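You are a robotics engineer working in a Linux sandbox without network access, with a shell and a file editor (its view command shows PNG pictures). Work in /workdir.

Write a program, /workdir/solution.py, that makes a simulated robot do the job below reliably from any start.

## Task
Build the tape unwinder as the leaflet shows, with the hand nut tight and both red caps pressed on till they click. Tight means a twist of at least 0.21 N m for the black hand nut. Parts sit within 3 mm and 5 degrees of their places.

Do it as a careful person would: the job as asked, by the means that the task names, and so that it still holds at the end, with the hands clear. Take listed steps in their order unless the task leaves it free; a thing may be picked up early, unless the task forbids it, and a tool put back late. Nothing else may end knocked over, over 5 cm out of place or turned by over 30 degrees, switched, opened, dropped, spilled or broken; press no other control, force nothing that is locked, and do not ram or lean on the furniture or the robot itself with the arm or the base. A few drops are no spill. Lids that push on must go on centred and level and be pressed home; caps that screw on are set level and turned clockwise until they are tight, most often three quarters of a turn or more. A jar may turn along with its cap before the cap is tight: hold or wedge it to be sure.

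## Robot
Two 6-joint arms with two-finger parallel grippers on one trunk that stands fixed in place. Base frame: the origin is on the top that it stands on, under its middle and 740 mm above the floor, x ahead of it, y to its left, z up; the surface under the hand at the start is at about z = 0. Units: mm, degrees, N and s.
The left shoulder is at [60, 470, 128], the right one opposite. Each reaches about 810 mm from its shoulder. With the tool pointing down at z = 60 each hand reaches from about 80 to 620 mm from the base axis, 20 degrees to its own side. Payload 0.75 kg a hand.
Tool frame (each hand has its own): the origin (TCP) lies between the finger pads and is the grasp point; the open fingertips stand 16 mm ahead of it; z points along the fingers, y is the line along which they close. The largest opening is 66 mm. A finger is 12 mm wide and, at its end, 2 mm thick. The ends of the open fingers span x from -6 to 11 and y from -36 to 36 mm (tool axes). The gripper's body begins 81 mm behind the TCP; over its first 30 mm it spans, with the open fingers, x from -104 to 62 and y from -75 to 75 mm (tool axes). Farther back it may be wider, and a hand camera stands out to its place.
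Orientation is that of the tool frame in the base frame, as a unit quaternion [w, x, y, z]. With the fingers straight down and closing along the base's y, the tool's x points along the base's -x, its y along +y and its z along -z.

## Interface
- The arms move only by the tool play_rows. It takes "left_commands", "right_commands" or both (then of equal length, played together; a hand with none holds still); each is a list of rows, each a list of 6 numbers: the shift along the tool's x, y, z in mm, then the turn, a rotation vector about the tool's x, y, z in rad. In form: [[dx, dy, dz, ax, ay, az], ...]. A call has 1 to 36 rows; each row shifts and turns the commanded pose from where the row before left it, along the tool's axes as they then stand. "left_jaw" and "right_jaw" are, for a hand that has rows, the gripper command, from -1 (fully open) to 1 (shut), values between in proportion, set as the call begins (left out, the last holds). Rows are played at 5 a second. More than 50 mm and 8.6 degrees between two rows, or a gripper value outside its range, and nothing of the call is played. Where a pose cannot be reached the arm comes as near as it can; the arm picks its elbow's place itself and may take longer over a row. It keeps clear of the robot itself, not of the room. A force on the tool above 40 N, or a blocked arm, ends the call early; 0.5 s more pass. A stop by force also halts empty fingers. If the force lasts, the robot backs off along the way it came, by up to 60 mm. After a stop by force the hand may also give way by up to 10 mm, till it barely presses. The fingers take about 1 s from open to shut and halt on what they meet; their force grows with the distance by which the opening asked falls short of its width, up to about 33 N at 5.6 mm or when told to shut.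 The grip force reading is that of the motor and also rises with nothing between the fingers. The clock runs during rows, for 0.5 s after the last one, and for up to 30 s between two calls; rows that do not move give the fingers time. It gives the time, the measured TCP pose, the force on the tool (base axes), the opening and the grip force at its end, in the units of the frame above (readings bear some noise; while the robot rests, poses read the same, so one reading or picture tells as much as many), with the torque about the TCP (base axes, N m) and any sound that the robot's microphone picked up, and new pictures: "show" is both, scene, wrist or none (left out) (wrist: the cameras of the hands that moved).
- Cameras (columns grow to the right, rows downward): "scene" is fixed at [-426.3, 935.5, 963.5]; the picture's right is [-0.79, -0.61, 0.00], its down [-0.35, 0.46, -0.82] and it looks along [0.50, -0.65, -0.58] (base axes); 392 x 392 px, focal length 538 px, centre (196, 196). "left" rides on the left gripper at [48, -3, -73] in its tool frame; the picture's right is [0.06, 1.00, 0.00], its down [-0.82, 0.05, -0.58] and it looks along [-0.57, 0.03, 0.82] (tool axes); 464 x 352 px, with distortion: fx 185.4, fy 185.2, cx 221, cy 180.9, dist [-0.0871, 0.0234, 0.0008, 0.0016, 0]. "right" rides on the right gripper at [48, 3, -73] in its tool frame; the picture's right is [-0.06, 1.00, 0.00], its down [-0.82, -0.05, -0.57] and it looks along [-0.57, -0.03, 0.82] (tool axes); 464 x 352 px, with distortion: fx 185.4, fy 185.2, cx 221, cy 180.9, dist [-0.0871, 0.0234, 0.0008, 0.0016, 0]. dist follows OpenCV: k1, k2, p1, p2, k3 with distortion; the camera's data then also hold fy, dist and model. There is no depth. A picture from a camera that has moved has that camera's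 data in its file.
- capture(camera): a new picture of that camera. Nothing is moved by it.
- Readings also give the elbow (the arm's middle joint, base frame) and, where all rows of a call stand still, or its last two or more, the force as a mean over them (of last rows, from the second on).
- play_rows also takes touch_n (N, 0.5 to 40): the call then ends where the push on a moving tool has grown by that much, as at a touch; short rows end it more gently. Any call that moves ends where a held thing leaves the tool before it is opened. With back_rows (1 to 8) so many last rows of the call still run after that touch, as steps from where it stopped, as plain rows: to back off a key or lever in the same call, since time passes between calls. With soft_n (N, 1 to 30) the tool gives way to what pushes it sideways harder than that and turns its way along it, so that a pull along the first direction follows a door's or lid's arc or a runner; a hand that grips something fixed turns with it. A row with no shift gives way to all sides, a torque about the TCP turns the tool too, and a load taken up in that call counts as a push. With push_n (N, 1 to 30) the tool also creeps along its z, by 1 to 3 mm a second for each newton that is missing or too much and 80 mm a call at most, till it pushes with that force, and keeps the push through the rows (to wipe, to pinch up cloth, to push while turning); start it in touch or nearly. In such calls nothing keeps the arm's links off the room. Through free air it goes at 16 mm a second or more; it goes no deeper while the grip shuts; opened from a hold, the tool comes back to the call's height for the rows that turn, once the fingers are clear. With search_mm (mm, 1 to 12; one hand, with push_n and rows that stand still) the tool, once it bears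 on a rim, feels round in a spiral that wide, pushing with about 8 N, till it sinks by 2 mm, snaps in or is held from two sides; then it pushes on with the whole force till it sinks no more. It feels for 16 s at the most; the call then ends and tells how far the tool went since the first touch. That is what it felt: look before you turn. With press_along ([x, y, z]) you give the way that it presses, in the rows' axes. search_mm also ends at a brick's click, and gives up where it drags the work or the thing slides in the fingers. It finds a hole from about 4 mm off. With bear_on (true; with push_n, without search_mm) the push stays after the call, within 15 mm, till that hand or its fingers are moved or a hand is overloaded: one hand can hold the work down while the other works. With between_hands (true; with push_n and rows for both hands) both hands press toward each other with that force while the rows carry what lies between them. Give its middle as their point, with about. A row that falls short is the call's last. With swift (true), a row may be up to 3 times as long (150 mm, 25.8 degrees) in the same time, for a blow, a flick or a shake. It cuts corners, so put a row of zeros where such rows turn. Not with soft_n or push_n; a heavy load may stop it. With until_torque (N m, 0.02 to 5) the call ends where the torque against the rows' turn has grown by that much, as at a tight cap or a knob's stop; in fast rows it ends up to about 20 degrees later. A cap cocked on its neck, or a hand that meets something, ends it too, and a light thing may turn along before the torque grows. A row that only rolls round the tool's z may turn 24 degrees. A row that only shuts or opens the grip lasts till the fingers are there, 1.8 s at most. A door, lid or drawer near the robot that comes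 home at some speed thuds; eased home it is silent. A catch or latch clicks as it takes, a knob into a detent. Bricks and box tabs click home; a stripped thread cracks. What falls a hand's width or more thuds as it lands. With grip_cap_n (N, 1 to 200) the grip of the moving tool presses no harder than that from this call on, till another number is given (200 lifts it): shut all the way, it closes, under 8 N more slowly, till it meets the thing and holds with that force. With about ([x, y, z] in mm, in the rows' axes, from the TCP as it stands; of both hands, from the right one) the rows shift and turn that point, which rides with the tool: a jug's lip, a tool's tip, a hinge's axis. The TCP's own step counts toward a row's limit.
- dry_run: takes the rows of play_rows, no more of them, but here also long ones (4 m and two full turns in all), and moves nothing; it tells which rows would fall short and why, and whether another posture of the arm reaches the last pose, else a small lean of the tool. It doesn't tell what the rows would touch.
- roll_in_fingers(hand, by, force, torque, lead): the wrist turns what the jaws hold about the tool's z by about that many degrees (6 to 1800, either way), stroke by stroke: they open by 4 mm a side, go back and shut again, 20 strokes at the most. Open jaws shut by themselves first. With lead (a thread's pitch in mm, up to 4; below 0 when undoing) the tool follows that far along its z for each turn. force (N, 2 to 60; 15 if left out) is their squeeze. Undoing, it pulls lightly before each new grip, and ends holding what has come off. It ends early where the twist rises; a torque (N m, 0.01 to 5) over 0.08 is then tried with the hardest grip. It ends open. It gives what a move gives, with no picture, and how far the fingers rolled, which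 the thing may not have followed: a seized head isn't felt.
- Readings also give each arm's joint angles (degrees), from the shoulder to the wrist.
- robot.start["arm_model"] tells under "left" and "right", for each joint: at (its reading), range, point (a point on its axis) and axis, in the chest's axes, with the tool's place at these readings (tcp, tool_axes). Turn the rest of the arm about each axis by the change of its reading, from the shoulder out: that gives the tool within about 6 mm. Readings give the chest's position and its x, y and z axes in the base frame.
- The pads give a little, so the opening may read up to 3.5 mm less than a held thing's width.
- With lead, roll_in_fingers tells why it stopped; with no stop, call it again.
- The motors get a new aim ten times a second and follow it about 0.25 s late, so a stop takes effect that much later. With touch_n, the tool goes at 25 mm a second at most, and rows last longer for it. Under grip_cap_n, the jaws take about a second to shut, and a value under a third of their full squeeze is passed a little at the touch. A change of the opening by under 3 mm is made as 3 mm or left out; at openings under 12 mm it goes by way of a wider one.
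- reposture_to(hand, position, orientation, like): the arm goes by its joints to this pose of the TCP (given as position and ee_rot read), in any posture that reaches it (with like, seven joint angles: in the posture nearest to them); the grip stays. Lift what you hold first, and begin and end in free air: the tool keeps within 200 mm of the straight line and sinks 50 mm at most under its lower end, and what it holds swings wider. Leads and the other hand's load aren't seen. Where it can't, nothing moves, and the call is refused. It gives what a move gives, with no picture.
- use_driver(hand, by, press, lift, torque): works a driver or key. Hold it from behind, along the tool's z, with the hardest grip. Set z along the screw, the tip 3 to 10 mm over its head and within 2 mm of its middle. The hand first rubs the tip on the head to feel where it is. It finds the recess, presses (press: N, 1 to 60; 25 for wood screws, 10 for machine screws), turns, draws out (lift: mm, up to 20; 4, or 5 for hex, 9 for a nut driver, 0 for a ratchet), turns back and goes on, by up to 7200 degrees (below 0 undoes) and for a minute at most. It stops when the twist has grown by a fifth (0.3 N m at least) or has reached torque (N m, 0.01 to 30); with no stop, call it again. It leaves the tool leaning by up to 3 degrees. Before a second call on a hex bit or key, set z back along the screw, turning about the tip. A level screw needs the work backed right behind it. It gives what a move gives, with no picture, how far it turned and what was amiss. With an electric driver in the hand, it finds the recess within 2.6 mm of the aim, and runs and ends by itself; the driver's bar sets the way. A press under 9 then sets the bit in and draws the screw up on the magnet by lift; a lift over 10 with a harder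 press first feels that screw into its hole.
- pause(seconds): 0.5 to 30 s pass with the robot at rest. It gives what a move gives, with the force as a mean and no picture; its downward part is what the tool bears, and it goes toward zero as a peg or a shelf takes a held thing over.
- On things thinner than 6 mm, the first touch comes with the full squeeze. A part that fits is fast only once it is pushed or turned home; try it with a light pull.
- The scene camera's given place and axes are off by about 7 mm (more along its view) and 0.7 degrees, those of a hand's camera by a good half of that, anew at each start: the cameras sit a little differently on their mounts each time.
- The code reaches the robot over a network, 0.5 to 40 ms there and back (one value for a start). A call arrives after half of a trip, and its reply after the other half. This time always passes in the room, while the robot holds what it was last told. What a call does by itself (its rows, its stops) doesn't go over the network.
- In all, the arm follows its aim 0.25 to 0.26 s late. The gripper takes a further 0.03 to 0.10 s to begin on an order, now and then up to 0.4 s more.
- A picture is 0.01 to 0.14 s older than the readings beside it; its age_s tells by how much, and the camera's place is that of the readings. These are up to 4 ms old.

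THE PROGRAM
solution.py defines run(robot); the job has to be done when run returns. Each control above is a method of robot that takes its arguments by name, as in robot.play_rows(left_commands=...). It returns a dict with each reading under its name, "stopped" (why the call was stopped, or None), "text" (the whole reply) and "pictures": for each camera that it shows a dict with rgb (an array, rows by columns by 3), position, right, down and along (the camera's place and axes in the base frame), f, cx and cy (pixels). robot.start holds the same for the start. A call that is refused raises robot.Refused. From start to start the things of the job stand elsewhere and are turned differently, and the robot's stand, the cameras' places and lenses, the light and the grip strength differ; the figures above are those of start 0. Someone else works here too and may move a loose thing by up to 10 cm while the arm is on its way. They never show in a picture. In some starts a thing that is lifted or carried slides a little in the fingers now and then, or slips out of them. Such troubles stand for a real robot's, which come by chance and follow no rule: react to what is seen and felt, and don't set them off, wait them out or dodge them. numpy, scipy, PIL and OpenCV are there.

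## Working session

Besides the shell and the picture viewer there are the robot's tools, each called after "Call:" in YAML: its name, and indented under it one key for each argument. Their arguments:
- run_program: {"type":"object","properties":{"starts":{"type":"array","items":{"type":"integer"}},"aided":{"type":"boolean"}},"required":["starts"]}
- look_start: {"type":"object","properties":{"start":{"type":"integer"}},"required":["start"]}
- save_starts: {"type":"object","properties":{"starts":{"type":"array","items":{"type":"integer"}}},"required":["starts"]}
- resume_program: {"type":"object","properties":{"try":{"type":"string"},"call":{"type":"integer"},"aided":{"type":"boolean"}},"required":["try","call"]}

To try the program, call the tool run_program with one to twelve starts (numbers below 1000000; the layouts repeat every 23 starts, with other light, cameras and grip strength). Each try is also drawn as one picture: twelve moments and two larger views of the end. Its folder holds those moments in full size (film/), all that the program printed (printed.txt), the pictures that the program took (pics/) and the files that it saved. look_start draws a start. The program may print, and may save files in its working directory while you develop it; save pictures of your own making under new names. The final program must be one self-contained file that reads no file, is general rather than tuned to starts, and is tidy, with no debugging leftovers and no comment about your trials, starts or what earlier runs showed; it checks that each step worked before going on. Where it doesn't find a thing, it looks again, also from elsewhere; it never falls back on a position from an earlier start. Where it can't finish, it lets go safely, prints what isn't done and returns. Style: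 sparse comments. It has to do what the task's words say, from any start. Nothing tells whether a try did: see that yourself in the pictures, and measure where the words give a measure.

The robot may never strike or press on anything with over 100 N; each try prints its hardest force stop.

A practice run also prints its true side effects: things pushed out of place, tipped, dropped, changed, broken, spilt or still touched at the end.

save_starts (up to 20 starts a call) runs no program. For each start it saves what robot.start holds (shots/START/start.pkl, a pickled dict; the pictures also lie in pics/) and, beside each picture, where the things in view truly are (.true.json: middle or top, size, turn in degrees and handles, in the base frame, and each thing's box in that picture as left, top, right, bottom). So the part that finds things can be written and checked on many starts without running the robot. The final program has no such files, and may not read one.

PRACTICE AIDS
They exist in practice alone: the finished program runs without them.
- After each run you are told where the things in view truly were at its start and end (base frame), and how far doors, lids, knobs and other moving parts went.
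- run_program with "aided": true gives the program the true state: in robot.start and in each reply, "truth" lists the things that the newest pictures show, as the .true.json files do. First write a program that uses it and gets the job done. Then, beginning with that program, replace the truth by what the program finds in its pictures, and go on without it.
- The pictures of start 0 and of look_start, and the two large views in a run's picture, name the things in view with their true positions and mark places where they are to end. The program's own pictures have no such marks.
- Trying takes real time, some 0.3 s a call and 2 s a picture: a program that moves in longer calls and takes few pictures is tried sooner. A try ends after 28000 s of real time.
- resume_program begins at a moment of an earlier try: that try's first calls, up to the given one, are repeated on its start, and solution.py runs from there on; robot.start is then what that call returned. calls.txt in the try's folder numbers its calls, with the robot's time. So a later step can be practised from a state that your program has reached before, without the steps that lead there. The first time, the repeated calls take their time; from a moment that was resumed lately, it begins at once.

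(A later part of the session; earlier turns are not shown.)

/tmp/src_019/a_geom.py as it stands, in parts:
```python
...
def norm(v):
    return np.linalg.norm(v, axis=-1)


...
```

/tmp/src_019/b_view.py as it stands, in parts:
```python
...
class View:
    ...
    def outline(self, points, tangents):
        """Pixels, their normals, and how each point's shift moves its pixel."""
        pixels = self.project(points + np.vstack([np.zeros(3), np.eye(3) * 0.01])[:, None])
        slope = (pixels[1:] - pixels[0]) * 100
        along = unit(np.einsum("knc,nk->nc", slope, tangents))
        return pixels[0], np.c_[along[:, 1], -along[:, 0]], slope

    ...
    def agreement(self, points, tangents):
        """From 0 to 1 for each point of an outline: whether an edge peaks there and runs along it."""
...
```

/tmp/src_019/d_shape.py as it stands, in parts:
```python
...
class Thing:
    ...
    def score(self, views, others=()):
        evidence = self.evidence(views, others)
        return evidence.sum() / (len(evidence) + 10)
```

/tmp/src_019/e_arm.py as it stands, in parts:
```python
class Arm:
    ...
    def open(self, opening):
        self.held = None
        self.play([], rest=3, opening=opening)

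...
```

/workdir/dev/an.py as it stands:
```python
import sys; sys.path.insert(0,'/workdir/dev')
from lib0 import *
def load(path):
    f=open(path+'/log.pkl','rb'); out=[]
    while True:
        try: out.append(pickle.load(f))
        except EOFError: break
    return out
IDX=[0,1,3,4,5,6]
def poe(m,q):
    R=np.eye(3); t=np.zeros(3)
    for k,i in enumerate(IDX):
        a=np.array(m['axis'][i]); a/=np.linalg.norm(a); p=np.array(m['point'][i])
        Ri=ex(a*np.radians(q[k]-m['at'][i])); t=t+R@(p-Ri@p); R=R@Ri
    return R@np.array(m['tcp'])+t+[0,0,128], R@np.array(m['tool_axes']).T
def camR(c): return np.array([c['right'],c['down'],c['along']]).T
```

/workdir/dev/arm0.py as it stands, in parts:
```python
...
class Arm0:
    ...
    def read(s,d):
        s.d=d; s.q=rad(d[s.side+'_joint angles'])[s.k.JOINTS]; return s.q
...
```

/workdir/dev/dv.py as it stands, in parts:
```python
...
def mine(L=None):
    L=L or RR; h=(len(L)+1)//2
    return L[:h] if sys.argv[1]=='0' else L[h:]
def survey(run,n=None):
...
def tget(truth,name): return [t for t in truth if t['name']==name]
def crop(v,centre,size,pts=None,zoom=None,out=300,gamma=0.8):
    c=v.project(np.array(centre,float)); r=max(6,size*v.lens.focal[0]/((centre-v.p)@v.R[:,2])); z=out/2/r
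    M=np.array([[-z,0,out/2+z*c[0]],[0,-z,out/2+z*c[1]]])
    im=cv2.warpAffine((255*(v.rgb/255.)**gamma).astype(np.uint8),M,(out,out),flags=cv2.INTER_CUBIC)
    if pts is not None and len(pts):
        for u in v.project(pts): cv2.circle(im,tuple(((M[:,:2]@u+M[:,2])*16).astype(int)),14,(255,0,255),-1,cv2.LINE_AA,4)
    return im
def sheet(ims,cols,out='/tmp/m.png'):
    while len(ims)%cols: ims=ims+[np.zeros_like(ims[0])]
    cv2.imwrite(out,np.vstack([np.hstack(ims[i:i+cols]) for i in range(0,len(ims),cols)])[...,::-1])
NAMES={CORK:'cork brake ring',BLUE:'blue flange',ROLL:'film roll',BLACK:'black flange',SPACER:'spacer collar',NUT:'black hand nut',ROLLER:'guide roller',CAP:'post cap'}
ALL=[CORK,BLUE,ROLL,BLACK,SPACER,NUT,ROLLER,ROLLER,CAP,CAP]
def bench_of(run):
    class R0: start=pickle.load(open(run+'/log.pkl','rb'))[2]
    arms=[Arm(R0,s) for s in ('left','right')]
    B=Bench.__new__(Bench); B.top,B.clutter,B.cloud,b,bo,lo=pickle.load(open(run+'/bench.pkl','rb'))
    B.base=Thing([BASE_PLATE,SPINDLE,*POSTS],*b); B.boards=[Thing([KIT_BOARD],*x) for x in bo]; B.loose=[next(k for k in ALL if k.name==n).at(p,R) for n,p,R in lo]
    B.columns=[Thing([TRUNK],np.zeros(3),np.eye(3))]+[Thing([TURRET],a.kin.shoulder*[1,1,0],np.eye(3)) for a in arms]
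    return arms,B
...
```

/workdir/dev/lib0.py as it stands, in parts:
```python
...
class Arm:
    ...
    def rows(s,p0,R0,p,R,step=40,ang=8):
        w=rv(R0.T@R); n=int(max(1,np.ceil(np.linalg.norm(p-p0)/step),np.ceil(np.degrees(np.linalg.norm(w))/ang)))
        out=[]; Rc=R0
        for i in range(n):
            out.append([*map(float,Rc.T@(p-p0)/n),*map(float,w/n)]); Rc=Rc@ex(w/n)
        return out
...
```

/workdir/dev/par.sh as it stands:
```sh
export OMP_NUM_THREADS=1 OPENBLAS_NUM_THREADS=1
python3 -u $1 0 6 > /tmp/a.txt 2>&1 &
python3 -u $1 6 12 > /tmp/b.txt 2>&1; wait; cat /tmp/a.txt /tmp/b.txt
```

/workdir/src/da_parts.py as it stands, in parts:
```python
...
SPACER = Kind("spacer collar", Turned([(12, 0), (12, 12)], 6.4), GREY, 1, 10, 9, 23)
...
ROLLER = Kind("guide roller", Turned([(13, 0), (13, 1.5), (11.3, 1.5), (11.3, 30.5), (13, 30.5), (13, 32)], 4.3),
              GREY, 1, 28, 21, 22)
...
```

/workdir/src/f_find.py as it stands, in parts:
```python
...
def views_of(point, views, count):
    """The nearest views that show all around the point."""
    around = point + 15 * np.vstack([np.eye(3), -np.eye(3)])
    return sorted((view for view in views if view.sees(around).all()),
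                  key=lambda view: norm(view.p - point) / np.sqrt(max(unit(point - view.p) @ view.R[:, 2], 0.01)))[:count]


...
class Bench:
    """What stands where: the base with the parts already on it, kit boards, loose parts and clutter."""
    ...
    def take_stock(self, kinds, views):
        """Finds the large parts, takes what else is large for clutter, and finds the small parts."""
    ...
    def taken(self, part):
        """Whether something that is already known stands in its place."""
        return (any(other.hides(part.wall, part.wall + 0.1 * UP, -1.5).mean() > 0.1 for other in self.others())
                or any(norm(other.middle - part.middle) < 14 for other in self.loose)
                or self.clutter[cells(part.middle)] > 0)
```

```bash
cd /workdir; cat > /tmp/a.py <<'E'
exec(open('dev/dv.py').read())
ims=[]
for r,kind in (('018_start73',SPACER),('018_start78',ROLLER)):
    S,V,C,truth=survey('/workdir/runs/'+r); arms,B=bench_of('/workdir/runs/'+r)
    B=Bench(C); arms,B2=bench_of('/workdir/runs/'+r)
    for p in B2.loose:
        if p.kind is kind and min(norm(p.middle-t['centre']) for t in tget(truth,NAMES[kind]))>20:
            near=views_of(p.middle,V,6); print(r,p.middle,p.axis,len(near),[round(p.score([v]),2) for v in near],[t['centre'] for t in tget(truth,NAMES[kind])])
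            ims+=([crop(v,p.middle,45,p.outline(v)[0]) for v in near[:4]]+[np.zeros((300,300,3),np.uint8)]*4)[:4]
sheet(ims,4)
E
python3 /tmp/a.py 0
```

```text
018_start73 [241.11 644.6   14.86] [-0.    0.82  0.58] 1 [np.float64(0.57)] [[207.0, 141.0, 11.0]]
018_start78 [388.18 672.89  25.15] [0.03 0.33 0.94] 6 [np.float64(0.12), np.float64(0.08), np.float64(0.67), np.float64(0.44), np.float64(0.61), np.float64(0.39)] [[218.0, -207.0, 24.0], [324.0, -110.0, 13.0]]
```

View /tmp/m.png

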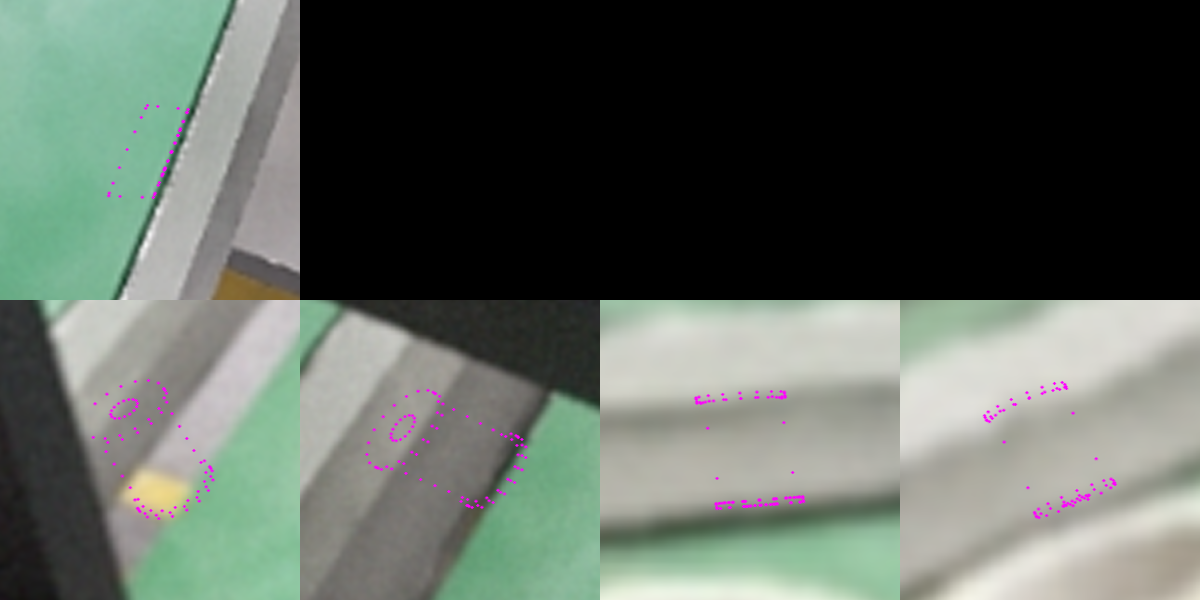

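```bash
cd /workdir; cat > dev/t_bal.py <<'E'
exec(open('/workdir/dev/dv.py').read())
_s=Bench.search; REC=[]
def search(self,kinds,views,*a,**k):
    others=self.others(); f=_s(self,kinds,views,*a,**k)
    for sc,p in f:
        near=views_of(p.middle,views,6); rows=[]
        for v in near:
            pts,tan=p.outline(v,others)
            if len(pts)<4: continue
            px,nm,_=v.outline(pts,tan); rows.append((px,nm,v.agreement(pts,tan)))
        t=min(tget(TR,NAMES[p.kind]),key=lambda t:norm(p.middle-t['centre']))
        REC.append((RUN[-6:],p.kind.name,sc,norm(p.middle-t['centre']),t['tilt'],self.taken(p) and p not in self.loose,rows))
    return f
Bench.search=search
for RUN in mine():
    S,V,C,TR=survey(RUN); B=Bench(C); B.take_stock(ALL,V); print(RUN)
    pickle.dump(REC,open(f'/tmp/bal{sys.argv[1]}.pkl','wb'))
E
(nohup bash dev/par.sh dev/t_bal.py > /tmp/tf.txt 2>&1 &)
```

```text
(no output)
```

Call:
run_program:
  starts: [112,113,114,115,116,117,118,119,120,121,122,123]
  aided: true

```text
start 112: the program ran to its end; ended at 1626 s after 502 calls; force stops 0; side effects: none; picture: runs/020_start112/film.png
truly, at the start (base frame, mm): unwinder base middle [310.0, 7.0, 55.0], turned -96.0 degrees; blue flange middle [213.0, 249.0, 22.0], turned -78.0 degrees; film roll middle [379.0, 486.0, 23.0], turned 80.0 degrees; black flange middle [448.0, -377.0, 21.0], turned 73.0 degrees; spacer collar middle [409.0, 344.0, 14.0], turned 102.0 degrees; guide roller middle [268.0, -162.0, 24.0], turned -114.0 degrees; guide roller middle [171.0, -147.0, 13.0], turned 42.0 degrees; black hand nut middle [345.0, -208.0, 17.0], turned -8.0 degrees; post cap middle [211.0, -316.0, 16.0], turned 73.0 degrees; post cap middle [256.0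, -369.0, 16.0], turned -87.0 degrees; flange kit board middle [345.0, 356.0, 4.0], turned -92.0 degrees; anti-static t-shirt middle [602.0, 472.0, 44.0], its own corners (two of the hem, then the upper outer ends) [[508.0, 464.0, 4.0], [613.0, 492.0, 2.0], [521.0, 343.0, 12.0], [532.0, 532.0, 1.0]], the middle of its top edge [712.0, 440.0, 5.0], 12% lying open; roller kit board middle [322.0, -295.0, 4.0], turned -87.0 degrees
truly, at the end (base frame, mm): unwinder base middle [310.0, 7.0, 55.0], turned -96.0 degrees; blue flange middle [314.0, 47.0, 41.0], turned -93.0 degrees; film roll middle [314.0, 47.0, 47.0], turned -10.0 degrees; black flange middle [313.0, 46.0, 69.0], turned 118.0 degrees; spacer collar middle [314.0, 47.0, 88.0], turned 59.0 degrees; guide roller middle [334.0, -71.0, 32.0], turned -115.0 degrees; guide roller middle [271.0, -64.0, 32.0], turned -51.0 degrees; black hand nut middle [314.0, 47.0, 103.0], turned -10.0 degrees; post cap middle [335.0, -71.0, 57.0], turned -137.0 degrees; post cap middle [271.0, -65.0, 57.0], turned -57.0 degrees; flange kit board middle [345.0, 356.0, 4.0], turned -92.0 degrees; roller kit board middle [322.0, -295.0, 4.0], turned -87.0 degrees; anti-static t-shirt middle [602.0, 472.0, 44.0], its own corners (two of the hem, then the upper outer ends) [[508.0, 464.0, 4.0], [613.0, 492.0, 2.0], [521.0, 343.0, 12.0], [532.0, 532.0, 1.0]], the middle of its top edge [712.0, 440.0, 5.0], 12% lying open

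start 113: the program ran to its end; ended at 1575 s after 565 calls; force stops 0; side effects: none; picture: runs/020_start113/film.png
truly, at the start (base frame, mm): unwinder base middle [303.0, -86.0, 55.0], turned -87.0 degrees; cork brake ring middle [453.0, -14.0, 6.0], turned 2.0 degrees; blue flange middle [213.0, 349.0, 22.0], turned 7.0 degrees; film roll middle [180.0, 169.0, 20.0], turned -143.0 degrees; black flange middle [434.0, -455.0, 21.0], turned -79.0 degrees; spacer collar middle [355.0, 198.0, 14.0], turned 74.0 degrees; guide roller middle [187.0, -321.0, 13.0], turned -86.0 degrees; guide roller middle [154.0, -135.0, 16.0], turned -100.0 degrees; black hand nut middle [153.0, -243.0, 9.0], turned 103.0 degrees; post cap middle [281.0, -489.0, 16.0], turned -90.0 degrees; roller kit board middle [350.0, -419.0, 4.0], turned -90.0 degrees; anti-static t-shirt middle [602.0, 372.0, 44.0], its own corners (two of the hem, then the upper outer ends) [[508.0, 364.0, 4.0], [613.0, 392.0, 2.0], [521.0, 243.0, 12.0], [532.0, 432.0, 1.0]], the middle of its top edge [712.0, 340.0, 5.0], 12% lying open; flange kit board middle [334.0, 271.0, 4.0], turned -86.0 degrees
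truly, at the end (base frame, mm): unwinder base middle [303.0, -86.0, 55.0], turned -87.0 degrees; blue flange middle [301.0, -46.0, 41.0], turned 100.0 degrees; film roll middle [301.0, -46.0, 47.0], turned -144.0 degrees; black flange middle [301.0, -46.0, 69.0], turned -18.0 degrees; spacer collar middle [300.0, -45.0, 88.0], turned 44.0 degrees; guide roller middle [338.0, -159.0, 32.0], turned 68.0 degrees; guide roller middle [274.0, -162.0, 32.0], turned 7.0 degrees; black hand nut middle [301.0, -46.0, 103.0], turned 28.0 degrees; post cap middle [338.0, -159.0, 57.0], turned -30.0 degrees; post cap middle [274.0, -162.0, 57.0], turned -59.0 degrees; roller kit board middle [350.0, -419.0, 4.0], turned -90.0 degrees; flange kit board middle [334.0, 271.0, 4.0], turned -86.0 degrees; anti-static t-shirt middle [602.0, 372.0, 44.0], its own corners (two of the hem, then the upper outer ends) [[508.0, 364.0, 4.0], [613.0, 392.0, 2.0], [521.0, 243.0, 12.0], [532.0, 432.0, 1.0]], the middle of its top edge [712.0, 340.0, 5.0], 12% lying open

start 114: the program ran to its end; ended at 1623 s after 579 calls; force stops 0; side effects: none; picture: runs/020_start114/film.png
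truly, at the start (base frame, mm): unwinder base middle [317.0, -6.0, 55.0], turned -87.0 degrees; cork brake ring middle [50.0, 233.0, 6.0], turned -172.0 degrees; blue flange middle [330.0, 230.0, 22.0], turned 104.0 degrees; film roll middle [397.0, 506.0, 20.0], turned -176.0 degrees; black flange middle [321.0, -457.0, 14.0], turned 106.0 degrees; spacer collar middle [430.0, -81.0, 6.0], turned 122.0 degrees; guide roller middle [304.0, -161.0, 24.0], turned -148.0 degrees; guide roller middle [380.0, -162.0, 24.0], turned -149.0 degrees; black hand nut middle [191.0, -192.0, 13.0], turned -74.0 degrees; post cap middle [571.0, -318.0, 8.0], turned 94.0 degrees; post cap middle [257.0, -348.0, 16.0], turned -91.0 degrees; roller kit board middle [328.0, -279.0, 4.0], turned -91.0 degrees; flange kit board middle [345.0, 340.0, 4.0], turned -90.0 degrees; anti-static t-shirt middle [602.0, 472.0, 44.0], its own corners (two of the hem, then the upper outer ends) [[508.0, 464.0, 4.0], [613.0, 492.0, 2.0], [521.0, 343.0, 12.0], [532.0, 532.0, 1.0]], the middle of its top edge [712.0, 440.0, 5.0], 12% lying open
truly, at the end (base frame, mm): unwinder base middle [317.0, -6.0, 55.0], turned -87.0 degrees; blue flange middle [316.0, 34.0, 41.0], turned 136.0 degrees; film roll middle [315.0, 34.0, 47.0], turned 64.0 degrees; black flange middle [315.0, 34.0, 69.0], turned 169.0 degrees; spacer collar middle [315.0, 34.0, 88.0], turned 137.0 degrees; guide roller middle [353.0, -78.0, 32.0], turned -165.0 degrees; guide roller middle [289.0, -83.0, 32.0], turned -31.0 degrees; black hand nut middle [315.0, 34.0, 103.0], turned -120.0 degrees; post cap middle [289.0, -82.0, 57.0], turned 155.0 degrees; post cap middle [353.0, -79.0, 57.0], turned -61.0 degrees; flange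 kit board middle [345.0, 340.0, 4.0], turned -90.0 degrees; roller kit board middle [328.0, -279.0, 4.0], turned -90.0 degrees; anti-static t-shirt middle [602.0, 472.0, 44.0], its own corners (two of the hem, then the upper outer ends) [[508.0, 464.0, 4.0], [613.0, 492.0, 2.0], [521.0, 343.0, 12.0], [532.0, 532.0, 1.0]], the middle of its top edge [712.0, 440.0, 5.0], 12% lying open

start 115: the program did not end by itself; ended at 93 s after 38 calls; force stops 0; side effects: none; picture: runs/020_start115/film.png
truly, at the start (base frame, mm): unwinder base middle [303.0, -33.0, 55.0], turned -91.0 degrees; cork brake ring middle [381.0, 412.0, 6.0], turned 128.0 degrees; blue flange middle [236.0, 400.0, 20.0], turned -143.0 degrees; film roll middle [411.0, 318.0, 23.0], turned -89.0 degrees; black flange middle [451.0, -424.0, 21.0], turned -16.0 degrees; spacer collar middle [410.0, -139.0, 6.0], turned 92.0 degrees; guide roller middle [212.0, -189.0, 16.0], turned -40.0 degrees; guide roller middle [284.0, -219.0, 20.0], turned 3.0 degrees; black hand nut middle [272.0, -307.0, 17.0], turned -179.0 degrees; post cap middle [220.0, -464.0, 16.0], turned -3.0 degrees; post cap middle [276.0, -451.0, 16.0], turned -77.0 degrees; roller kit board middle [329.0, -367.0, 4.0], turned -77.0 degrees; flange kit board middle [349.0, 247.0, 4.0], turned -89.0 degrees; anti-static t-shirt middle [602.0, 372.0, 44.0], its own corners (two of the hem, then the upper outer ends) [[508.0, 364.0, 4.0], [613.0, 392.0, 2.0], [521.0, 243.0, 12.0], [532.0, 432.0, 1.0]], the middle of its top edge [712.0, 340.0, 5.0], 12% lying open
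truly, at the end (base frame, mm): unwinder base middle [303.0, -33.0, 55.0], turned -91.0 degrees; cork brake ring middle [381.0, 412.0, 6.0], turned 128.0 degrees; blue flange middle [236.0, 400.0, 20.0], turned -143.0 degrees; film roll middle [411.0, 318.0, 23.0], turned -89.0 degrees; black flange middle [451.0, -424.0, 21.0], turned -16.0 degrees; spacer collar middle [410.0, -139.0, 6.0], turned 92.0 degrees; guide roller middle [212.0, -189.0, 16.0], turned -40.0 degrees; guide roller middle [284.0, -219.0, 20.0], turned 3.0 degrees; black hand nut middle [272.0, -307.0, 17.0], turned -179.0 degrees; post cap middle [220.0, -464.0, 16.0], turned -3.0 degrees; leaflet middle [605.0, -94.0, 133.0], turned -90.0 degrees; flange kit board middle [349.0, 247.0, 4.0], turned -89.0 degrees; anti-static t-shirt middle [602.0, 372.0, 44.0], its own corners (two of the hem, then the upper outer ends) [[508.0, 364.0, 4.0], [613.0, 392.0, 2.0], [521.0, 243.0, 12.0], [532.0, 432.0, 1.0]], the middle of its top edge [712.0, 340.0, 5.0], 12% lying open; roller kit board middle [329.0, -367.0, 4.0], turned -77.0 degrees

start 116: the program ran to its end; ended at 1819 s after 531 calls; force stops 0; side effects: none; picture: runs/020_start116/film.png
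truly, at the start (base frame, mm): unwinder base middle [274.0, 73.0, 55.0], turned -96.0 degrees; cork brake ring middle [214.0, 519.0, 14.0], turned -151.0 degrees; blue flange middle [212.0, 312.0, 22.0], turned 71.0 degrees; film roll middle [368.0, 526.0, 23.0], turned 61.0 degrees; black flange middle [467.0, -324.0, 21.0], turned 39.0 degrees; spacer collar middle [397.0, 308.0, 14.0], turned -104.0 degrees; guide roller middle [390.0, 127.0, 16.0], turned 126.0 degrees; guide roller middle [290.0, -85.0, 24.0], turned 123.0 degrees; black hand nut middle [417.0, -27.0, 9.0], turned -8.0 degrees; post cap middle [179.0, -180.0, 8.0], turned 161.0 degrees; post cap middle [281.0, -292.0, 16.0], turned -89.0 degrees; roller kit board middle [350.0, -221.0, 4.0], turned -89.0 degrees; leaflet middle [606.0, 83.0, 133.0], turned -88.0 degrees; flange kit board middle [310.0, 422.0, 4.0], turned -89.0 degrees
truly, at the end (base frame, mm): unwinder base middle [272.0, 78.0, 55.0], turned -95.0 degrees; blue flange middle [275.0, 117.0, 41.0], turned 58.0 degrees; film roll middle [275.0, 118.0, 47.0], turned -13.0 degrees; black flange middle [275.0, 117.0, 69.0], turned 101.0 degrees; spacer collar middle [276.0, 117.0, 88.0], turned -131.0 degrees; guide roller middle [234.0, 5.0, 32.0], turned 81.0 degrees; guide roller middle [298.0, 0.0, 32.0], turned 123.0 degrees; black hand nut middle [275.0, 118.0, 103.0], turned -172.0 degrees; post cap middle [298.0, 0.0, 57.0], turned 147.0 degrees; post cap middle [234.0, 6.0, 57.0], turned -20.0 degrees; flange kit board middle [310.0, 422.0, 4.0], turned -89.0 degrees; anti-static t-shirt middle [602.0, 522.0, 44.0], its own corners (two of the hem, then the upper outer ends) [[508.0, 514.0, 4.0], [613.0, 542.0,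 2.0], [521.0, 393.0, 12.0], [532.0, 582.0, 1.0]], the middle of its top edge [712.0, 490.0, 5.0], 12% lying open; roller kit board middle [350.0, -221.0, 4.0], turned -89.0 degrees
truly, parts that move: packing bench bag drawer slides from 0 (shut) to 356 (open) mm: 0 at the start, 0 to 0 on the way, 0 at the end

start 117: the program ran to its end; ended at 4356 s after 764 calls; force stops 0; side effects: none; picture: runs/020_start117/film.png
truly, at the start (base frame, mm): unwinder base middle [256.0, 3.0, 55.0], turned -87.0 degrees; cork brake ring middle [228.0, 384.0, 14.0], turned 7.0 degrees; blue flange middle [248.0, 229.0, 22.0], turned -12.0 degrees; film roll middle [360.0, 457.0, 22.0], turned -162.0 degrees; black flange middle [487.0, -394.0, 20.0], turned -40.0 degrees; spacer collar middle [366.0, 100.0, 6.0], turned 81.0 degrees; guide roller middle [375.0, -143.0, 24.0], turned -3.0 degrees; guide roller middle [447.0, -24.0, 16.0], turned -81.0 degrees; black hand nut middle [320.0, -186.0, 17.0], turned -165.0 degrees; post cap middle [270.0, -458.0, 8.0], turned -138.0 degrees; post cap middle [282.0, -345.0, 16.0], turned -89.0 degrees; roller kit board middle [351.0, -275.0, 4.0], turned -89.0 degrees; flange kit board middle [323.0, 311.0, 4.0], turned -99.0 degrees; anti-static t-shirt middle [602.0, 472.0, 44.0], its own corners (two of the hem, then the upper outer ends) [[508.0, 464.0, 4.0], [613.0, 492.0, 2.0], [521.0, 343.0, 12.0], [532.0, 532.0, 1.0]], the middle of its top edge [712.0, 440.0, 5.0], 12% lying open
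truly, at the end (base frame, mm): unwinder base middle [256.0, 3.0, 55.0], turned -87.0 degrees; blue flange middle [253.0, 43.0, 42.0], turned -27.0 degrees; film roll middle [253.0, 42.0, 47.0], turned 57.0 degrees; black flange middle [253.0, 42.0, 70.0], turned 26.0 degrees; spacer collar middle [253.0, 43.0, 88.0], turned 67.0 degrees; guide roller middle [375.0, -143.0, 24.0], turned -3.0 degrees; guide roller middle [447.0, -24.0, 16.0], turned -81.0 degrees; black hand nut middle [280.0, -122.0, 16.0], turned -102.0 degrees; post cap middle [270.0, -458.0, 8.0], turned -138.0 degrees; post cap middle [282.0, -345.0, 16.0], turned -89.0 degrees; flange kit board middle [323.0, 311.0, 4.0], turned -99.0 degrees; roller kit board middle [351.0, -275.0, 4.0], turned -89.0 degrees; anti-static t-shirt middle [602.0, 472.0, 44.0], its own corners (two of the hem, then the upper outer ends) [[508.0, 464.0, 4.0], [613.0, 492.0, 2.0], [521.0, 343.0, 12.0], [532.0, 532.0, 1.0]], the middle of its top edge [712.0, 440.0, 5.0], 12% lying open
Stopped at the hand nut: the hand nut was not found. Not done: hand nut, guide roller, guide roller, red cap, red cap

start 118: the program ran to its end; ended at 1629 s after 501 calls; force stops 0; side effects: none; picture: runs/020_start118/film.png
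truly, at the start (base frame, mm): unwinder base middle [261.0, -3.0, 55.0], turned -101.0 degrees; cork brake ring middle [239.0, 431.0, 14.0], turned 118.0 degrees; blue flange middle [235.0, 220.0, 22.0], turned 143.0 degrees; film roll middle [401.0, 418.0, 23.0], turned 88.0 degrees; black flange middle [347.0, -357.0, 21.0], turned 109.0 degrees; spacer collar middle [345.0, 149.0, 11.0], turned 104.0 degrees; guide roller middle [453.0, -70.0, 16.0], turned 135.0 degrees; guide roller middle [330.0, -171.0, 24.0], turned 2.0 degrees; black hand nut middle [238.0, -249.0, 17.0], turned -178.0 degrees; post cap middle [450.0, -351.0, 16.0], turned -163.0 degrees; post cap middle [253.0, -378.0, 16.0], turned -85.0 degrees; roller kit board middle [317.0, -302.0, 4.0], turned -85.0 degrees; flange kit board middle [315.0, 304.0, 4.0], turned -99.0 degrees; anti-static t-shirt middle [602.0, 472.0, 44.0], its own corners (two of the hem, then the upper outer ends) [[508.0, 464.0, 4.0], [613.0, 492.0, 2.0], [521.0, 343.0, 12.0], [532.0, 532.0, 1.0]], the middle of its top edge [712.0, 440.0, 5.0], 12% lying open
truly, at the end (base frame, mm): unwinder base middle [261.0, -3.0, 55.0], turned -101.0 degrees; blue flange middle [269.0, 37.0, 41.0], turned 127.0 degrees; film roll middle [269.0, 37.0, 47.0], turned 70.0 degrees; black flange middle [269.0, 36.0, 69.0], turned 170.0 degrees; spacer collar middle [268.0, 37.0, 88.0], turned 170.0 degrees; guide roller middle [216.0, -71.0, 32.0], turned 154.0 degrees; guide roller middle [279.0, -83.0, 32.0], turned 21.0 degrees; black hand nut middle [269.0, 36.0, 103.0], turned -148.0 degrees; post cap middle [216.0, -71.0, 57.0], turned -102.0 degrees; post cap middle [279.0, -83.0, 57.0], turned -54.0 degrees; roller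 kit board middle [317.0, -302.0, 4.0], turned -85.0 degrees; flange kit board middle [315.0, 304.0, 4.0], turned -99.0 degrees; anti-static t-shirt middle [602.0, 472.0, 44.0], its own corners (two of the hem, then the upper outer ends) [[508.0, 464.0, 4.0], [613.0, 492.0, 2.0], [521.0, 343.0, 12.0], [532.0, 532.0, 1.0]], the middle of its top edge [712.0, 440.0, 5.0], 12% lying open

start 119: the program ran to its end; ended at 2370 s after 601 calls; force stops 9, the hardest at 76 N; side effects: none; picture: runs/020_start119/film.png
truly, at the start (base frame, mm): unwinder base middle [285.0, -77.0, 55.0], turned -101.0 degrees; cork brake ring middle [171.0, 364.0, 6.0], turned 23.0 degrees; blue flange middle [378.0, 141.0, 22.0], turned 174.0 degrees; film roll middle [376.0, 412.0, 20.0], turned -167.0 degrees; black flange middle [444.0, -504.0, 21.0], turned -93.0 degrees; spacer collar middle [207.0, 141.0, 11.0], turned -2.0 degrees; guide roller middle [449.0, 24.0, 16.0], turned 9.0 degrees; guide roller middle [409.0, -225.0, 16.0], turned 145.0 degrees; black hand nut middle [456.0, -58.0, 9.0], turned -17.0 degrees; post cap middle [466.0, -166.0, 8.0], turned -122.0 degrees; post cap middle [268.0, -475.0, 16.0], turned -94.0 degrees; roller kit board middle [342.0, -410.0, 4.0], turned -94.0 degrees; flange kit board middle [336.0, 242.0, 4.0], turned -86.0 degrees; anti-static t-shirt middle [602.0, 372.0, 44.0], its own corners (two of the hem, then the upper outer ends) [[508.0, 364.0, 4.0], [613.0, 392.0, 2.0], [521.0, 243.0, 12.0], [532.0, 432.0, 1.0]], the middle of its top edge [712.0, 340.0, 5.0], 12% lying open
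truly, at the end (base frame, mm): unwinder base middle [285.0, -77.0, 55.0], turned -101.0 degrees; blue flange middle [292.0, -37.0, 41.0], turned 158.0 degrees; film roll middle [293.0, -37.0, 47.0], turned 167.0 degrees; black flange middle [292.0, -38.0, 69.0], turned -33.0 degrees; spacer collar middle [292.0, -37.0, 88.0], turned 109.0 degrees; guide roller middle [239.0, -145.0, 32.0], turned 58.0 degrees; guide roller middle [302.0, -157.0, 32.0], turned 158.0 degrees; black hand nut middle [292.0, -37.0, 103.0], turned -140.0 degrees; post cap middle [302.0, -156.0, 57.0], turned 15.0 degrees; post cap middle [239.0, -144.0, 57.0], turned -44.0 degrees; roller kit board middle [342.0, -410.0, 4.0], turned -94.0 degrees; flange kit board middle [336.0, 242.0, 4.0], turned -86.0 degrees; anti-static t-shirt middle [602.0, 372.0, 44.0], its own corners (two of the hem, then the upper outer ends) [[508.0, 364.0, 4.0], [613.0, 392.0, 2.0], [521.0, 243.0, 12.0], [532.0, 432.0, 1.0]], the middle of its top edge [712.0, 340.0, 5.0], 12% lying open; folded t-shirt middle [350.0, -484.0, -173.0], turned -89.0 degrees; folded t-shirt middle [356.0, -492.0, -193.0], turned -91.0 degrees

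start 120: the program ran to its end; ended at 3992 s after 783 calls; force stops 23, the hardest at 60 N; side effects: none; picture: runs/020_start120/film.png
truly, at the start (base frame, mm): unwinder base middle [309.0, -66.0, 55.0], turned -91.0 degrees; cork brake ring middle [182.0, 299.0, 14.0], turned -112.0 degrees; blue flange middle [165.0, 162.0, 20.0], turned -13.0 degrees; film roll middle [349.0, 402.0, 23.0], turned 125.0 degrees; black flange middle [357.0, -435.0, 21.0], turned -102.0 degrees; spacer collar middle [276.0, 226.0, 14.0], turned -88.0 degrees; guide roller middle [132.0, -144.0, 16.0], turned -37.0 degrees; guide roller middle [455.0, -122.0, 16.0], turned 10.0 degrees; black hand nut middle [338.0, -275.0, 17.0], turned 19.0 degrees; post cap middle [185.0, -355.0, 8.0], turned 60.0 degrees; post cap middle [262.0, -449.0, 16.0], turned -88.0 degrees; roller kit board middle [329.0, -376.0, 4.0], turned -88.0 degrees; flange kit board middle [306.0, 271.0, 4.0], turned -90.0 degrees; anti-static t-shirt middle [602.0, 373.0, 44.0], its own corners (two of the hem, then the upper outer ends) [[508.0, 364.0, 4.0], [613.0, 392.0, 2.0], [521.0, 243.0, 12.0], [532.0, 432.0, 1.0]], the middle of its top edge [712.0, 340.0, 5.0], 12% lying open; leaflet middle [599.0, -100.0, 133.0], turned -88.0 degrees
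truly, at the end (base frame, mm): unwinder base middle [309.0, -66.0, 55.0], turned -91.0 degrees; blue flange middle [310.0, -26.0, 42.0], turned 106.0 degrees; film roll middle [310.0, -27.0, 47.0], turned 120.0 degrees; black flange middle [310.0, -27.0, 70.0], turned -42.0 degrees; spacer collar middle [309.0, -26.0, 88.0], turned -104.0 degrees; guide roller middle [132.0, -144.0, 16.0], turned -37.0 degrees; guide roller middle [455.0, -122.0, 16.0], turned 10.0 degrees; black hand nut middle [330.0, -62.0, 75.0], turned 20.0 degrees; post cap middle [185.0, -355.0, 8.0], turned 60.0 degrees; post cap middle [262.0, -449.0, 16.0], turned -88.0 degrees; roller kit board middle [329.0, -376.0, 4.0], turned -88.0 degrees
truly, parts that move: packing bench bag drawer slides from 0 (shut) to 356 (open) mm: 0 at the start, 0 to 0 on the way, 0 at the end
Stopped at the hand nut: there is no way to take the hand nut. Not done: hand nut, guide roller, guide roller, red cap, red cap

start 121: the program ran to its end; ended at 2298 s after 472 calls; force stops 0; side effects: none; picture: runs/020_start121/film.png
truly, at the start (base frame, mm): unwinder base middle [290.0, 30.0, 55.0], turned -90.0 degrees; cork brake ring middle [259.0, 245.0, 14.0], turned -151.0 degrees; blue flange middle [393.0, 249.0, 22.0], turned 163.0 degrees; film roll middle [406.0, 417.0, 23.0], turned -92.0 degrees; black flange middle [381.0, -388.0, 21.0], turned 143.0 degrees; spacer collar middle [46.0, 284.0, 6.0], turned -86.0 degrees; guide roller middle [115.0, -81.0, 16.0], turned -78.0 degrees; guide roller middle [184.0, -36.0, 16.0], turned -165.0 degrees; black hand nut middle [429.0, -92.0, 9.0], turned -42.0 degrees; post cap middle [198.0, -421.0, 9.0], turned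 -84.0 degrees; post cap middle [275.0, -350.0, 16.0], turned -90.0 degrees; leaflet middle [597.0, 39.0, 133.0], turned -92.0 degrees; roller kit board middle [345.0, -280.0, 4.0], turned -90.0 degrees; flange kit board middle [341.0, 350.0, 4.0], turned -92.0 degrees
truly, at the end (base frame, mm): unwinder base middle [290.0, 30.0, 55.0], turned -90.0 degrees; blue flange middle [290.0, 71.0, 42.0], turned 133.0 degrees; film roll middle [290.0, 71.0, 47.0], turned -152.0 degrees; black flange middle [290.0, 71.0, 70.0], turned -171.0 degrees; spacer collar middle [289.0, 70.0, 88.0], turned 20.0 degrees; guide roller middle [115.0, -81.0, 16.0], turned -78.0 degrees; guide roller middle [184.0, -36.0, 16.0], turned -165.0 degrees; black hand nut middle [342.0, 55.0, 75.0], turned 176.0 degrees; post cap middle [198.0, -421.0, 9.0], turned -84.0 degrees; post cap middle [275.0, -350.0, 16.0], turned -90.0 degrees; flange kit board middle [341.0, 350.0, 4.0], turned -92.0 degrees; roller kit board middle [345.0, -280.0, 4.0], turned -90.0 degrees; anti-static t-shirt middle [602.0, 472.0, 44.0], its own corners (two of the hem, then the upper outer ends) [[508.0, 464.0, 4.0], [613.0, 492.0, 2.0], [521.0, 343.0, 12.0], [532.0, 532.0, 1.0]], the middle of its top edge [712.0, 440.0, 5.0], 12% lying open
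Stopped at the hand nut: there is no way to take the hand nut. Not done: hand nut, guide roller, guide roller, red cap, red cap

start 122: the program ran to its end; ended at 2297 s after 694 calls; force stops 0; side effects: none; picture: runs/020_start122/film.png
truly, at the start (base frame, mm): unwinder base middle [275.0, 41.0, 55.0], turned -96.0 degrees; cork brake ring middle [176.0, 252.0, 6.0], turned 148.0 degrees; blue flange middle [340.0, 278.0, 22.0], turned -89.0 degrees; film roll middle [251.0, 442.0, 22.0], turned -74.0 degrees; black flange middle [544.0, -278.0, 13.0], turned -66.0 degrees; spacer collar middle [458.0, 215.0, 14.0], turned 179.0 degrees; guide roller middle [424.0, -130.0, 16.0], turned -55.0 degrees; guide roller middle [152.0, -198.0, 13.0], turned 97.0 degrees; black hand nut middle [410.0, -46.0, 9.0], turned -152.0 degrees; post cap middle [255.0, -279.0, 16.0], turned 98.0 degrees; post cap middle [267.0, -389.0, 16.0], turned -83.0 degrees; leaflet middle [600.0, 30.0, 133.0], turned -90.0 degrees; roller kit board middle [327.0, -311.0, 4.0], turned -83.0 degrees; flange kit board middle [354.0, 320.0, 4.0], turned -92.0 degrees
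truly, at the end (base frame, mm): unwinder base middle [275.0, 41.0, 55.0], turned -96.0 degrees; blue flange middle [279.0, 81.0, 41.0], turned -118.0 degrees; film roll middle [279.0, 82.0, 47.0], turned -110.0 degrees; black flange middle [279.0, 81.0, 69.0], turned 12.0 degrees; spacer collar middle [280.0, 81.0, 88.0], turned -1.0 degrees; guide roller middle [299.0, -36.0, 32.0], turned -71.0 degrees; guide roller middle [236.0, -30.0, 32.0], turned -55.0 degrees; black hand nut middle [279.0, 81.0, 103.0], turned -27.0 degrees; post cap middle [300.0, -36.0, 57.0], turned 112.0 degrees; post cap middle [236.0, -30.0, 57.0], turned -38.0 degrees; roller kit board middle [327.0, -311.0, 4.0], turned -83.0 degrees; flange kit board middle [354.0, 320.0, 4.0], turned -92.0 degrees; anti-static t-shirt middle [602.0, 472.0, 44.0], its own corners (two of the hem, then the upper outer ends) [[508.0, 464.0, 4.0], [613.0, 492.0, 2.0], [521.0, 343.0, 12.0], [532.0, 532.0, 1.0]], the middle of its top edge [712.0, 440.0, 5.0], 12% lying open

start 123: the program did not end by itself; ended at 94 s after 38 calls; force stops 0; side effects: none; picture: runs/020_start123/film.png
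truly, at the start (base frame, mm): unwinder base middle [289.0, -51.0, 55.0], turned -91.0 degrees; cork brake ring middle [402.0, 137.0, 14.0], turned -129.0 degrees; blue flange middle [187.0, 291.0, 21.0], turned 23.0 degrees; film roll middle [373.0, 368.0, 23.0], turned 33.0 degrees; black flange middle [280.0, -366.0, 21.0], turned -91.0 degrees; spacer collar middle [212.0, 407.0, 14.0], turned 172.0 degrees; guide roller middle [426.0, 68.0, 16.0], turned 141.0 degrees; guide roller middle [410.0, -138.0, 16.0], turned -179.0 degrees; black hand nut middle [156.0, -142.0, 9.0], turned -172.0 degrees; post cap middle [219.0, -535.0, 16.0], turned -132.0 degrees; post cap middle [268.0, -481.0, 16.0], turned -89.0 degrees; roller kit board middle [336.0, -410.0, 4.0], turned -89.0 degrees; anti-static t-shirt middle [602.0, 372.0, 44.0], its own corners (two of the hem, then the upper outer ends) [[508.0, 364.0, 4.0], [613.0, 392.0, 2.0], [521.0, 243.0, 12.0], [532.0, 432.0, 1.0]], the middle of its top edge [712.0, 340.0, 5.0], 12% lying open; flange kit board middle [319.0, 268.0, 4.0], turned -90.0 degrees; leaflet middle [587.0, -99.0, 133.0], turned -88.0 degrees
truly, at the end (base frame, mm): unwinder base middle [289.0, -51.0, 55.0], turned -91.0 degrees; cork brake ring middle [402.0, 137.0, 14.0], turned -129.0 degrees; blue flange middle [187.0, 291.0, 21.0], turned 23.0 degrees; film roll middle [373.0, 368.0, 23.0], turned 33.0 degrees; black flange middle [280.0, -366.0, 21.0], turned -91.0 degrees; spacer collar middle [212.0, 407.0, 14.0], turned 172.0 degrees; guide roller middle [426.0, 68.0, 16.0], turned 141.0 degrees; guide roller middle [410.0, -138.0, 16.0], turned -179.0 degrees; black hand nut middle [156.0, -142.0, 9.0], turned -172.0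 degrees; post cap middle [219.0, -535.0, 16.0], turned -132.0 degrees; post cap middle [268.0, -481.0, 16.0], turned -89.0 degrees; leaflet middle [587.0, -99.0, 133.0], turned -88.0 degrees; flange kit board middle [319.0, 268.0, 4.0], turned -90.0 degrees; anti-static t-shirt middle [602.0, 372.0, 44.0], its own corners (two of the hem, then the upper outer ends) [[508.0, 364.0, 4.0], [613.0, 392.0, 2.0], [521.0, 243.0, 12.0], [532.0, 432.0, 1.0]], the middle of its top edge [712.0, 340.0, 5.0], 12% lying open
```

```bash
cd /workdir; for r in 115 123; do ls runs/020_start$r; tail -5 runs/020_start$r/printed.txt; tail -5 runs/020_start$r/log.txt; tail -3 runs/020_start$r/calls.txt; done; pgrep -fa t_bal; cat /tmp/a.txt /tmp/b.txt | tail -30; dmesg 2>/dev/null | tail -5; free -m
```

```text
calls.txt
film
film.png
log.pkl
log.txt
pics
printed.txt
solution.py
   0  ===== cork ring t=0 real=0 cpu=1
36 89.2 s play_rows
37 91.5 s play_rows
38 93.1 s play_rows
calls.txt
film
film.png
log.pkl
log.txt
pics
printed.txt
solution.py
   0  ===== cork ring t=0 real=1 cpu=1
36 90.1 s play_rows
37 92.5 s play_rows
38 94.0 s play_rows
/workdir/runs/008_start30
/workdir/runs/008_start35
/workdir/runs/008_start45
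/workdir/runs/008_start32
/workdir/runs/008_start26
/workdir/runs/008_start37
/workdir/runs/008_start39
/workdir/runs/008_start29
/workdir/runs/008_start33
/workdir/runs/008_start44
/workdir/runs/008_start47
/workdir/runs/008_start41
/workdir/runs/016_start49
/workdir/runs/016_start53
/workdir/runs/016_start58
               total        used        free      shared  buff/cache   available
Mem:            3984         336        3681          13         182        3648
Swap:              0           0           0
```

```bash
cd /workdir; python3 dev/brief.py '020_*' | cut -c1-2200
```

```text
020_start112 base0.56  |0 cork SURVEY L !50[shift the cork ring slipped out of the fingers] L z-0.7 |89 blue L z-0.8 |124 film L z-0.6 |163 black Rp15t15 z-0.6 |196 spacer L !210[settle the spacer collar slipped out of the fingers] zNone L z-0.3 |243 nut Rp15t15 !259[settle the hand nut slipped out of the fingers] z8.0 z0.5 |317 roller R z0.6 |359 roller Rp40t49 z0.1 |393 cap R !408[settle the red cap slipped out of the fingers] zNone R z1.6 <snap> z0.2 |458 cap R z1.3 <snap> z-0.1 |494 END t=1626 real=2608 cpu=166 left 0
020_start113 base0.60  |0 cork SURVEY Rp15t15 g73f15@63 SEEK [0.0, -0.9, -73.3] z-0.4 |71 blue Lp15t15 z-0.4 |120 film L !140[travel the film roll slipped out of the fingers] zNone Rt10 z-0.0 |184 black R z-0.6 |218 spacer Lp15t15 z-0.1 |250 nut R !263[travel the hand nut slipped out of the fingers] zNone R z8.2 z0.1 |360 roller R !375[settle the guide roller slipped out of the fingers] zNone Rp90t30 slid3/2@393 SETDOWN zNone Rp40t49 z0.5 |432 roller Rp40t50 z0.2 |469 cap R slid10/3@481 z1.3 <snap> z0.0 |508 cap R !519[shift the red cap slipped out of the fingers] R z1.0 <snap> z-0.3 |555 END t=1575 real=2725 cpu=278 left 0
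020_start114 base0.58  |0 cork SURVEY L z-0.8 |77 blue L !90[STOPPED stopped in row 8 (left hand): the held thing left th] <thud> !90[travel the blue flange slipped out of the fingers] zNone L z-1.2 |136 film L slid6/2@150 z-0.6 |171 black Rp15t15 g52f15@203 SEEK [-2.4, -4.2, -52.6] z-0.0 |212 spacer Rp15t15 z-0.2 |245 nut Rp15t34 !261[travel the hand nut slipped out of the fingers] zNone Rp135t20 g3f18@288 SETDOWN zNone Rp45t45 z8.1 z1.0 |375 roller R !393[settle something is in the right hand's way] slid10/1@395 g1f22@399 SETDOWN zNone R z0.9 |435 roller R !450[settle the guide roller slipped out of the fingers] zNone R z0.4 |494 cap R z2.0 <snap> z0.8 |535 cap R slid4/2@548 z1.3 <snap> z-0.0 |572 END t=1623 real=3124 cpu=363 left 0
020_start115 base0.00  |0 cork
020_start116 base0.61  |0 cork SURVEY Lp15t15 slid1/5@51 z-0.8 |77 blue L z-0.5 |121 film L z-0.2 |158 black Rp30t30 z0.3 |204 spacer L !219[settle the spacer collar slipped out of the fingers] z-0.2 |221 nut Lp15t15 !240[settle something is in the left hand's way] !240[bring the hand nut is not held so that it can be put there] slid11/0@242 g4f26@245 SETDOWN zNone L z8.2 z1.1 |336 roller R z0.3 |372 roller L z0.0 |404 cap R z1.3 <snap> z-0.1 |442 cap R !459[settle the red cap slipped out of the fingers] zNone Lp90t15 g3f27@483 SETDOWN zNone Lp40t49 <snap> g-2f16@508 z-0.6 z-0.5 |525 END t=1819 real=2694 cpu=161 left 0
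020_start117 base0.59  |0 cork SURVEY L !52[travel the cork ring slipped out of the fingers] zNone Lt13 z-0.8 |91 blue L z-0.9 |133 film L z-0.5 |169 black Rp15 z-0.9 |204 spacer L z-0.5 |233 nut R !248[travel the hand nut slipped out of the fingers] zNone Rp135t12 !261[pick the hand nut has been moved] zNone !278[locate the hand nut was not found] SURVEY zNone zNone !334[locate the hand nut was not found] SURVEY zNone !379[locate the hand nut was not found] SURVEY zNone !407[locate the hand nut was not found] SURVEY zNone !448[locate the hand nut was not found] SURVEY zNone Lp90t45 !483[pick the hand nut has been moved] zNone !497[locate the hand nut was not found] SURVEY zNone !541[locate the hand nut was not found] SURVEY zNone !584[locate the hand nut was not found] SURVEY zNone !628[locate the hand nut was not found] SURVEY zNone !673[locate the hand nut was not found] SURVEY zNone !716[locate the hand nut was not found] SURVEY zNone !759[locate the hand nut was not found] !759[fit hand nut: the hand nut was not found] |760 END t=4356 real=8766 cpu=3400 left 5
020_start118 base0.49  |0 cork SURVEY L z-1.5 |74 blue L z-1.7 |108 film L z-1.1 |143 black R z-1.4 |178 spacer Lp30 slid4/7@190 z-0.9 |206 nut R !220[travel the hand nut slipped out of the fingers] zNone !237[locate the hand nut was not found] SURVEY zNone L z7.4 z-0.5 |353 roller R z2.3 |386 roller Rp15t15 slid8/2@403 g1f16@418 z1.4 |424 cap R z2.3 <snap> z1.2 |459 cap R z2.1 <snap> z0.8 |497 END t=1629 real=4002 cpu=750 left 0
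020_start119 base0.59  |0 cork SURVEY Lp15t15 !52[travel the cork ring slipped out of the fingers] zNone R z-0.1 |100 blue Lp15t15 z-0.0 |139 film L z0.3 |178 black R z-0.1 |211 spacer Lp45t43 !216[STOPPED stopped in row 9 (left hand): the force on the tool ] !216[travel the left arm was held up on its way] !220[STOPPED stopped in row 12 (left hand): the force on the tool] !221[STOPPED stopped in row 9 (left hand): the force on the tool ] !222[STOPPED stopped in row 23 (left hand): the force on the tool] !223[STOPPED stopped in row 4 (left hand): the force on the tool ] !225[STOPPED stopped in row 7 (left hand): the force on the tool ] !226[STOPPED stopped in row 3 (left hand): the force on the tool ] !227[STOPPED stopped in row 3 (left hand): the force on the tool ] !228[STOPPED stopped in row 3 (left hand): the force on the tool ] !228[locate the spacer collar was not found] SURVEY Lp15t19 slid4/5@266 !267[travel the spacer collar slipped out of the fingers] z0.3 |270 nut R !283[travel the hand nut slipped out of the fingers] zNone R z8.4 z1.2 |368 roller R z-0.0 |399 roller Rp15t15 slid3/1@413 !414[travel the guide roller slipped out of the fingers] zNone !430[locate the guide roller was not found] SURVEY zNone R z-0.0 |498 cap R !513[settle the red cap slipped out of the fingers] zNone Rp15t15 z1.1 <snap> z0.0 |554 cap R z1.1 <snap> z-0.2 |592 END t=2370 real=3963 cpu=457 left 0
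020_start120 base0.58  |0 cork SURVEY Lp15t15 g75f15@71 SEEK [0.6, 3.1, -73.4] z-0.3 |80 blue Lp15 z-0.3 |127 film L !145[settle the film roll slipped out of the fingers] zNone R z-0.1 |186 black R z-0.3 |227 spacer Lp15t15 z0.3 |264 nut R !278[settle the hand nut slipped out of the fingers] zNone !294[locate the hand nut was not found] SURVEY zNone !336[locate the hand nut was not found] SURVEY zNone !377[locate the hand nut was not found] SURVEY zNone !419[locate the hand nut was not found] SURVEY zNone !461[locate the hand nut was not found] SURVEY zNone !495[STOPPED stopped in row 6 (left hand): the force on the tool ] !501[locate the hand nut was not found] SURVEY zNone !541[locate the hand nut was not found] SURVEY zNone !570[STOPPED stopped in row 14 (left hand): the force on the tool] !571[STOPPED stopped in row 5 (left hand): the force on the tool ] !572[STOPPED stopped in row 4 (left hand): the force on the tool ] !581[locate the hand nut was not found] SURVEY zNone Lp45t42 !613[STOPPED stopped in row 6 (left hand): the arm was blocked; t] !613[travel the left arm was held up on its way] zNone !618[STOPPED stopped in row 17 (left hand): the arm was blocked (] !621[STOPPED stopped in row 5 (left hand): the force on the tool ] Lp90t16 !631[STOPPED stopped in row 5 (left hand): the force on the tool ] !631[settle something is in the left hand's way] zNone !641[STOPPED stopped in row 8 (left hand): the force on the tool ] !642[STOPPED stopped in row 20 (left hand): the force on the tool] !643[STOPPED stopped in row 7 (left hand): the force on the tool ] !647[STOPPED stopped in row 5 (left hand): the force on the tool ] !647[locate the hand nut was not found] SURVEY zNone SURVEY zNone !724[locate the hand nut was not found] SURVEY zNone !753[STOPPED stopped in row 13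 (left hand): the arm was blocked (] !756[STOPPED stopped in row 9 (left hand): the force on the tool ] !758[STOPPED stopped in row 2 (left hand): the force on the tool ] !759[STOPPED stopped in row 4 (left hand): the force on the tool ] !760[STOPPED stopped in row 4 (left hand): the force on the tool ] !761[STOPPED stopped in row 6 (left hand): the arm was blocked (h] Lp90t14 !762[STOPPED stopp
020_start121 base0.57  |0 cork SURVEY L z-0.9 |85 blue L z-1.1 |123 film L z-0.1 |157 black Rp15t15 z-0.7 |197 spacer L z-0.6 |227 nut Rp15t15 !243[settle the hand nut slipped out of the fingers] zNone zNone zNone zNone zNone SURVEY zNone zNone zNone zNone zNone zNone zNone SURVEY zNone !387[locate the hand nut was not found] SURVEY zNone !428[locate the hand nut was not found] SURVEY zNone !469[fit hand nut: there is no way to take the hand nut] |470 END t=2298 real=5863 cpu=2170 left 5
020_start122 base0.55  |0 cork SURVEY L z-0.7 |77 blue L z-0.7 |115 film L !128[travel the film roll slipped out of the fingers] zNone L z-0.6 |165 black Rp15t15 z-0.6 |206 spacer L !221[settle the spacer collar slipped out of the fingers] zNone L z-0.2 |262 nut Rp15t15 !279[settle the hand nut slipped out of the fingers] zNone Lp135t46 slid8/12@297 !299[travel the left arm was held up on its way] !299[bring the hand nut is not held so that it can be put there] !299[bring the hand nut is not held so that it can be put there] !299[bring the hand nut is not held so that it can be put there] !299[bring the hand nut is not held so that it can be put there] !299[bring the hand nut is not held so that it can be put there] !299[bring the hand nut is not held so that it can be put there] g157f0@299 <thud> zNone !303[locate the hand nut was not found] SURVEY zNone Lp15t31 z8.1 z0.8 |416 roller R z0.9 |455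 roller Rp52t38 slid2/4@471 g10f20@485 SEEK [-0.4, -0.3, 3.8] slid5/2@487 SEEK [-1.0, 0.1, -0.1] g40f17@508 SEEK [0.1, -2.1, -25.8] SEEK [0.1, 0.4, -1.1] g43f16@524 SEEK [1.5, -7.9, -13.3] slid4/5@526 SEEK [-0.6, 0.8, -5.1] slid5/3@532 g42f17@546 SEEK [-0.4, -1.7, -24.7] SEEK [0.2, -0.2, -0.5] !553[put_on the guide roller does not go on] SETDOWN zNone R z0.7 |603 cap R z1.4 <snap> z0.6 |643 cap R z1.4 <snap> z0.1 |689 END t=2297 real=4665 cpu=467 left 0
020_start123 base0.00  |0 cork
```

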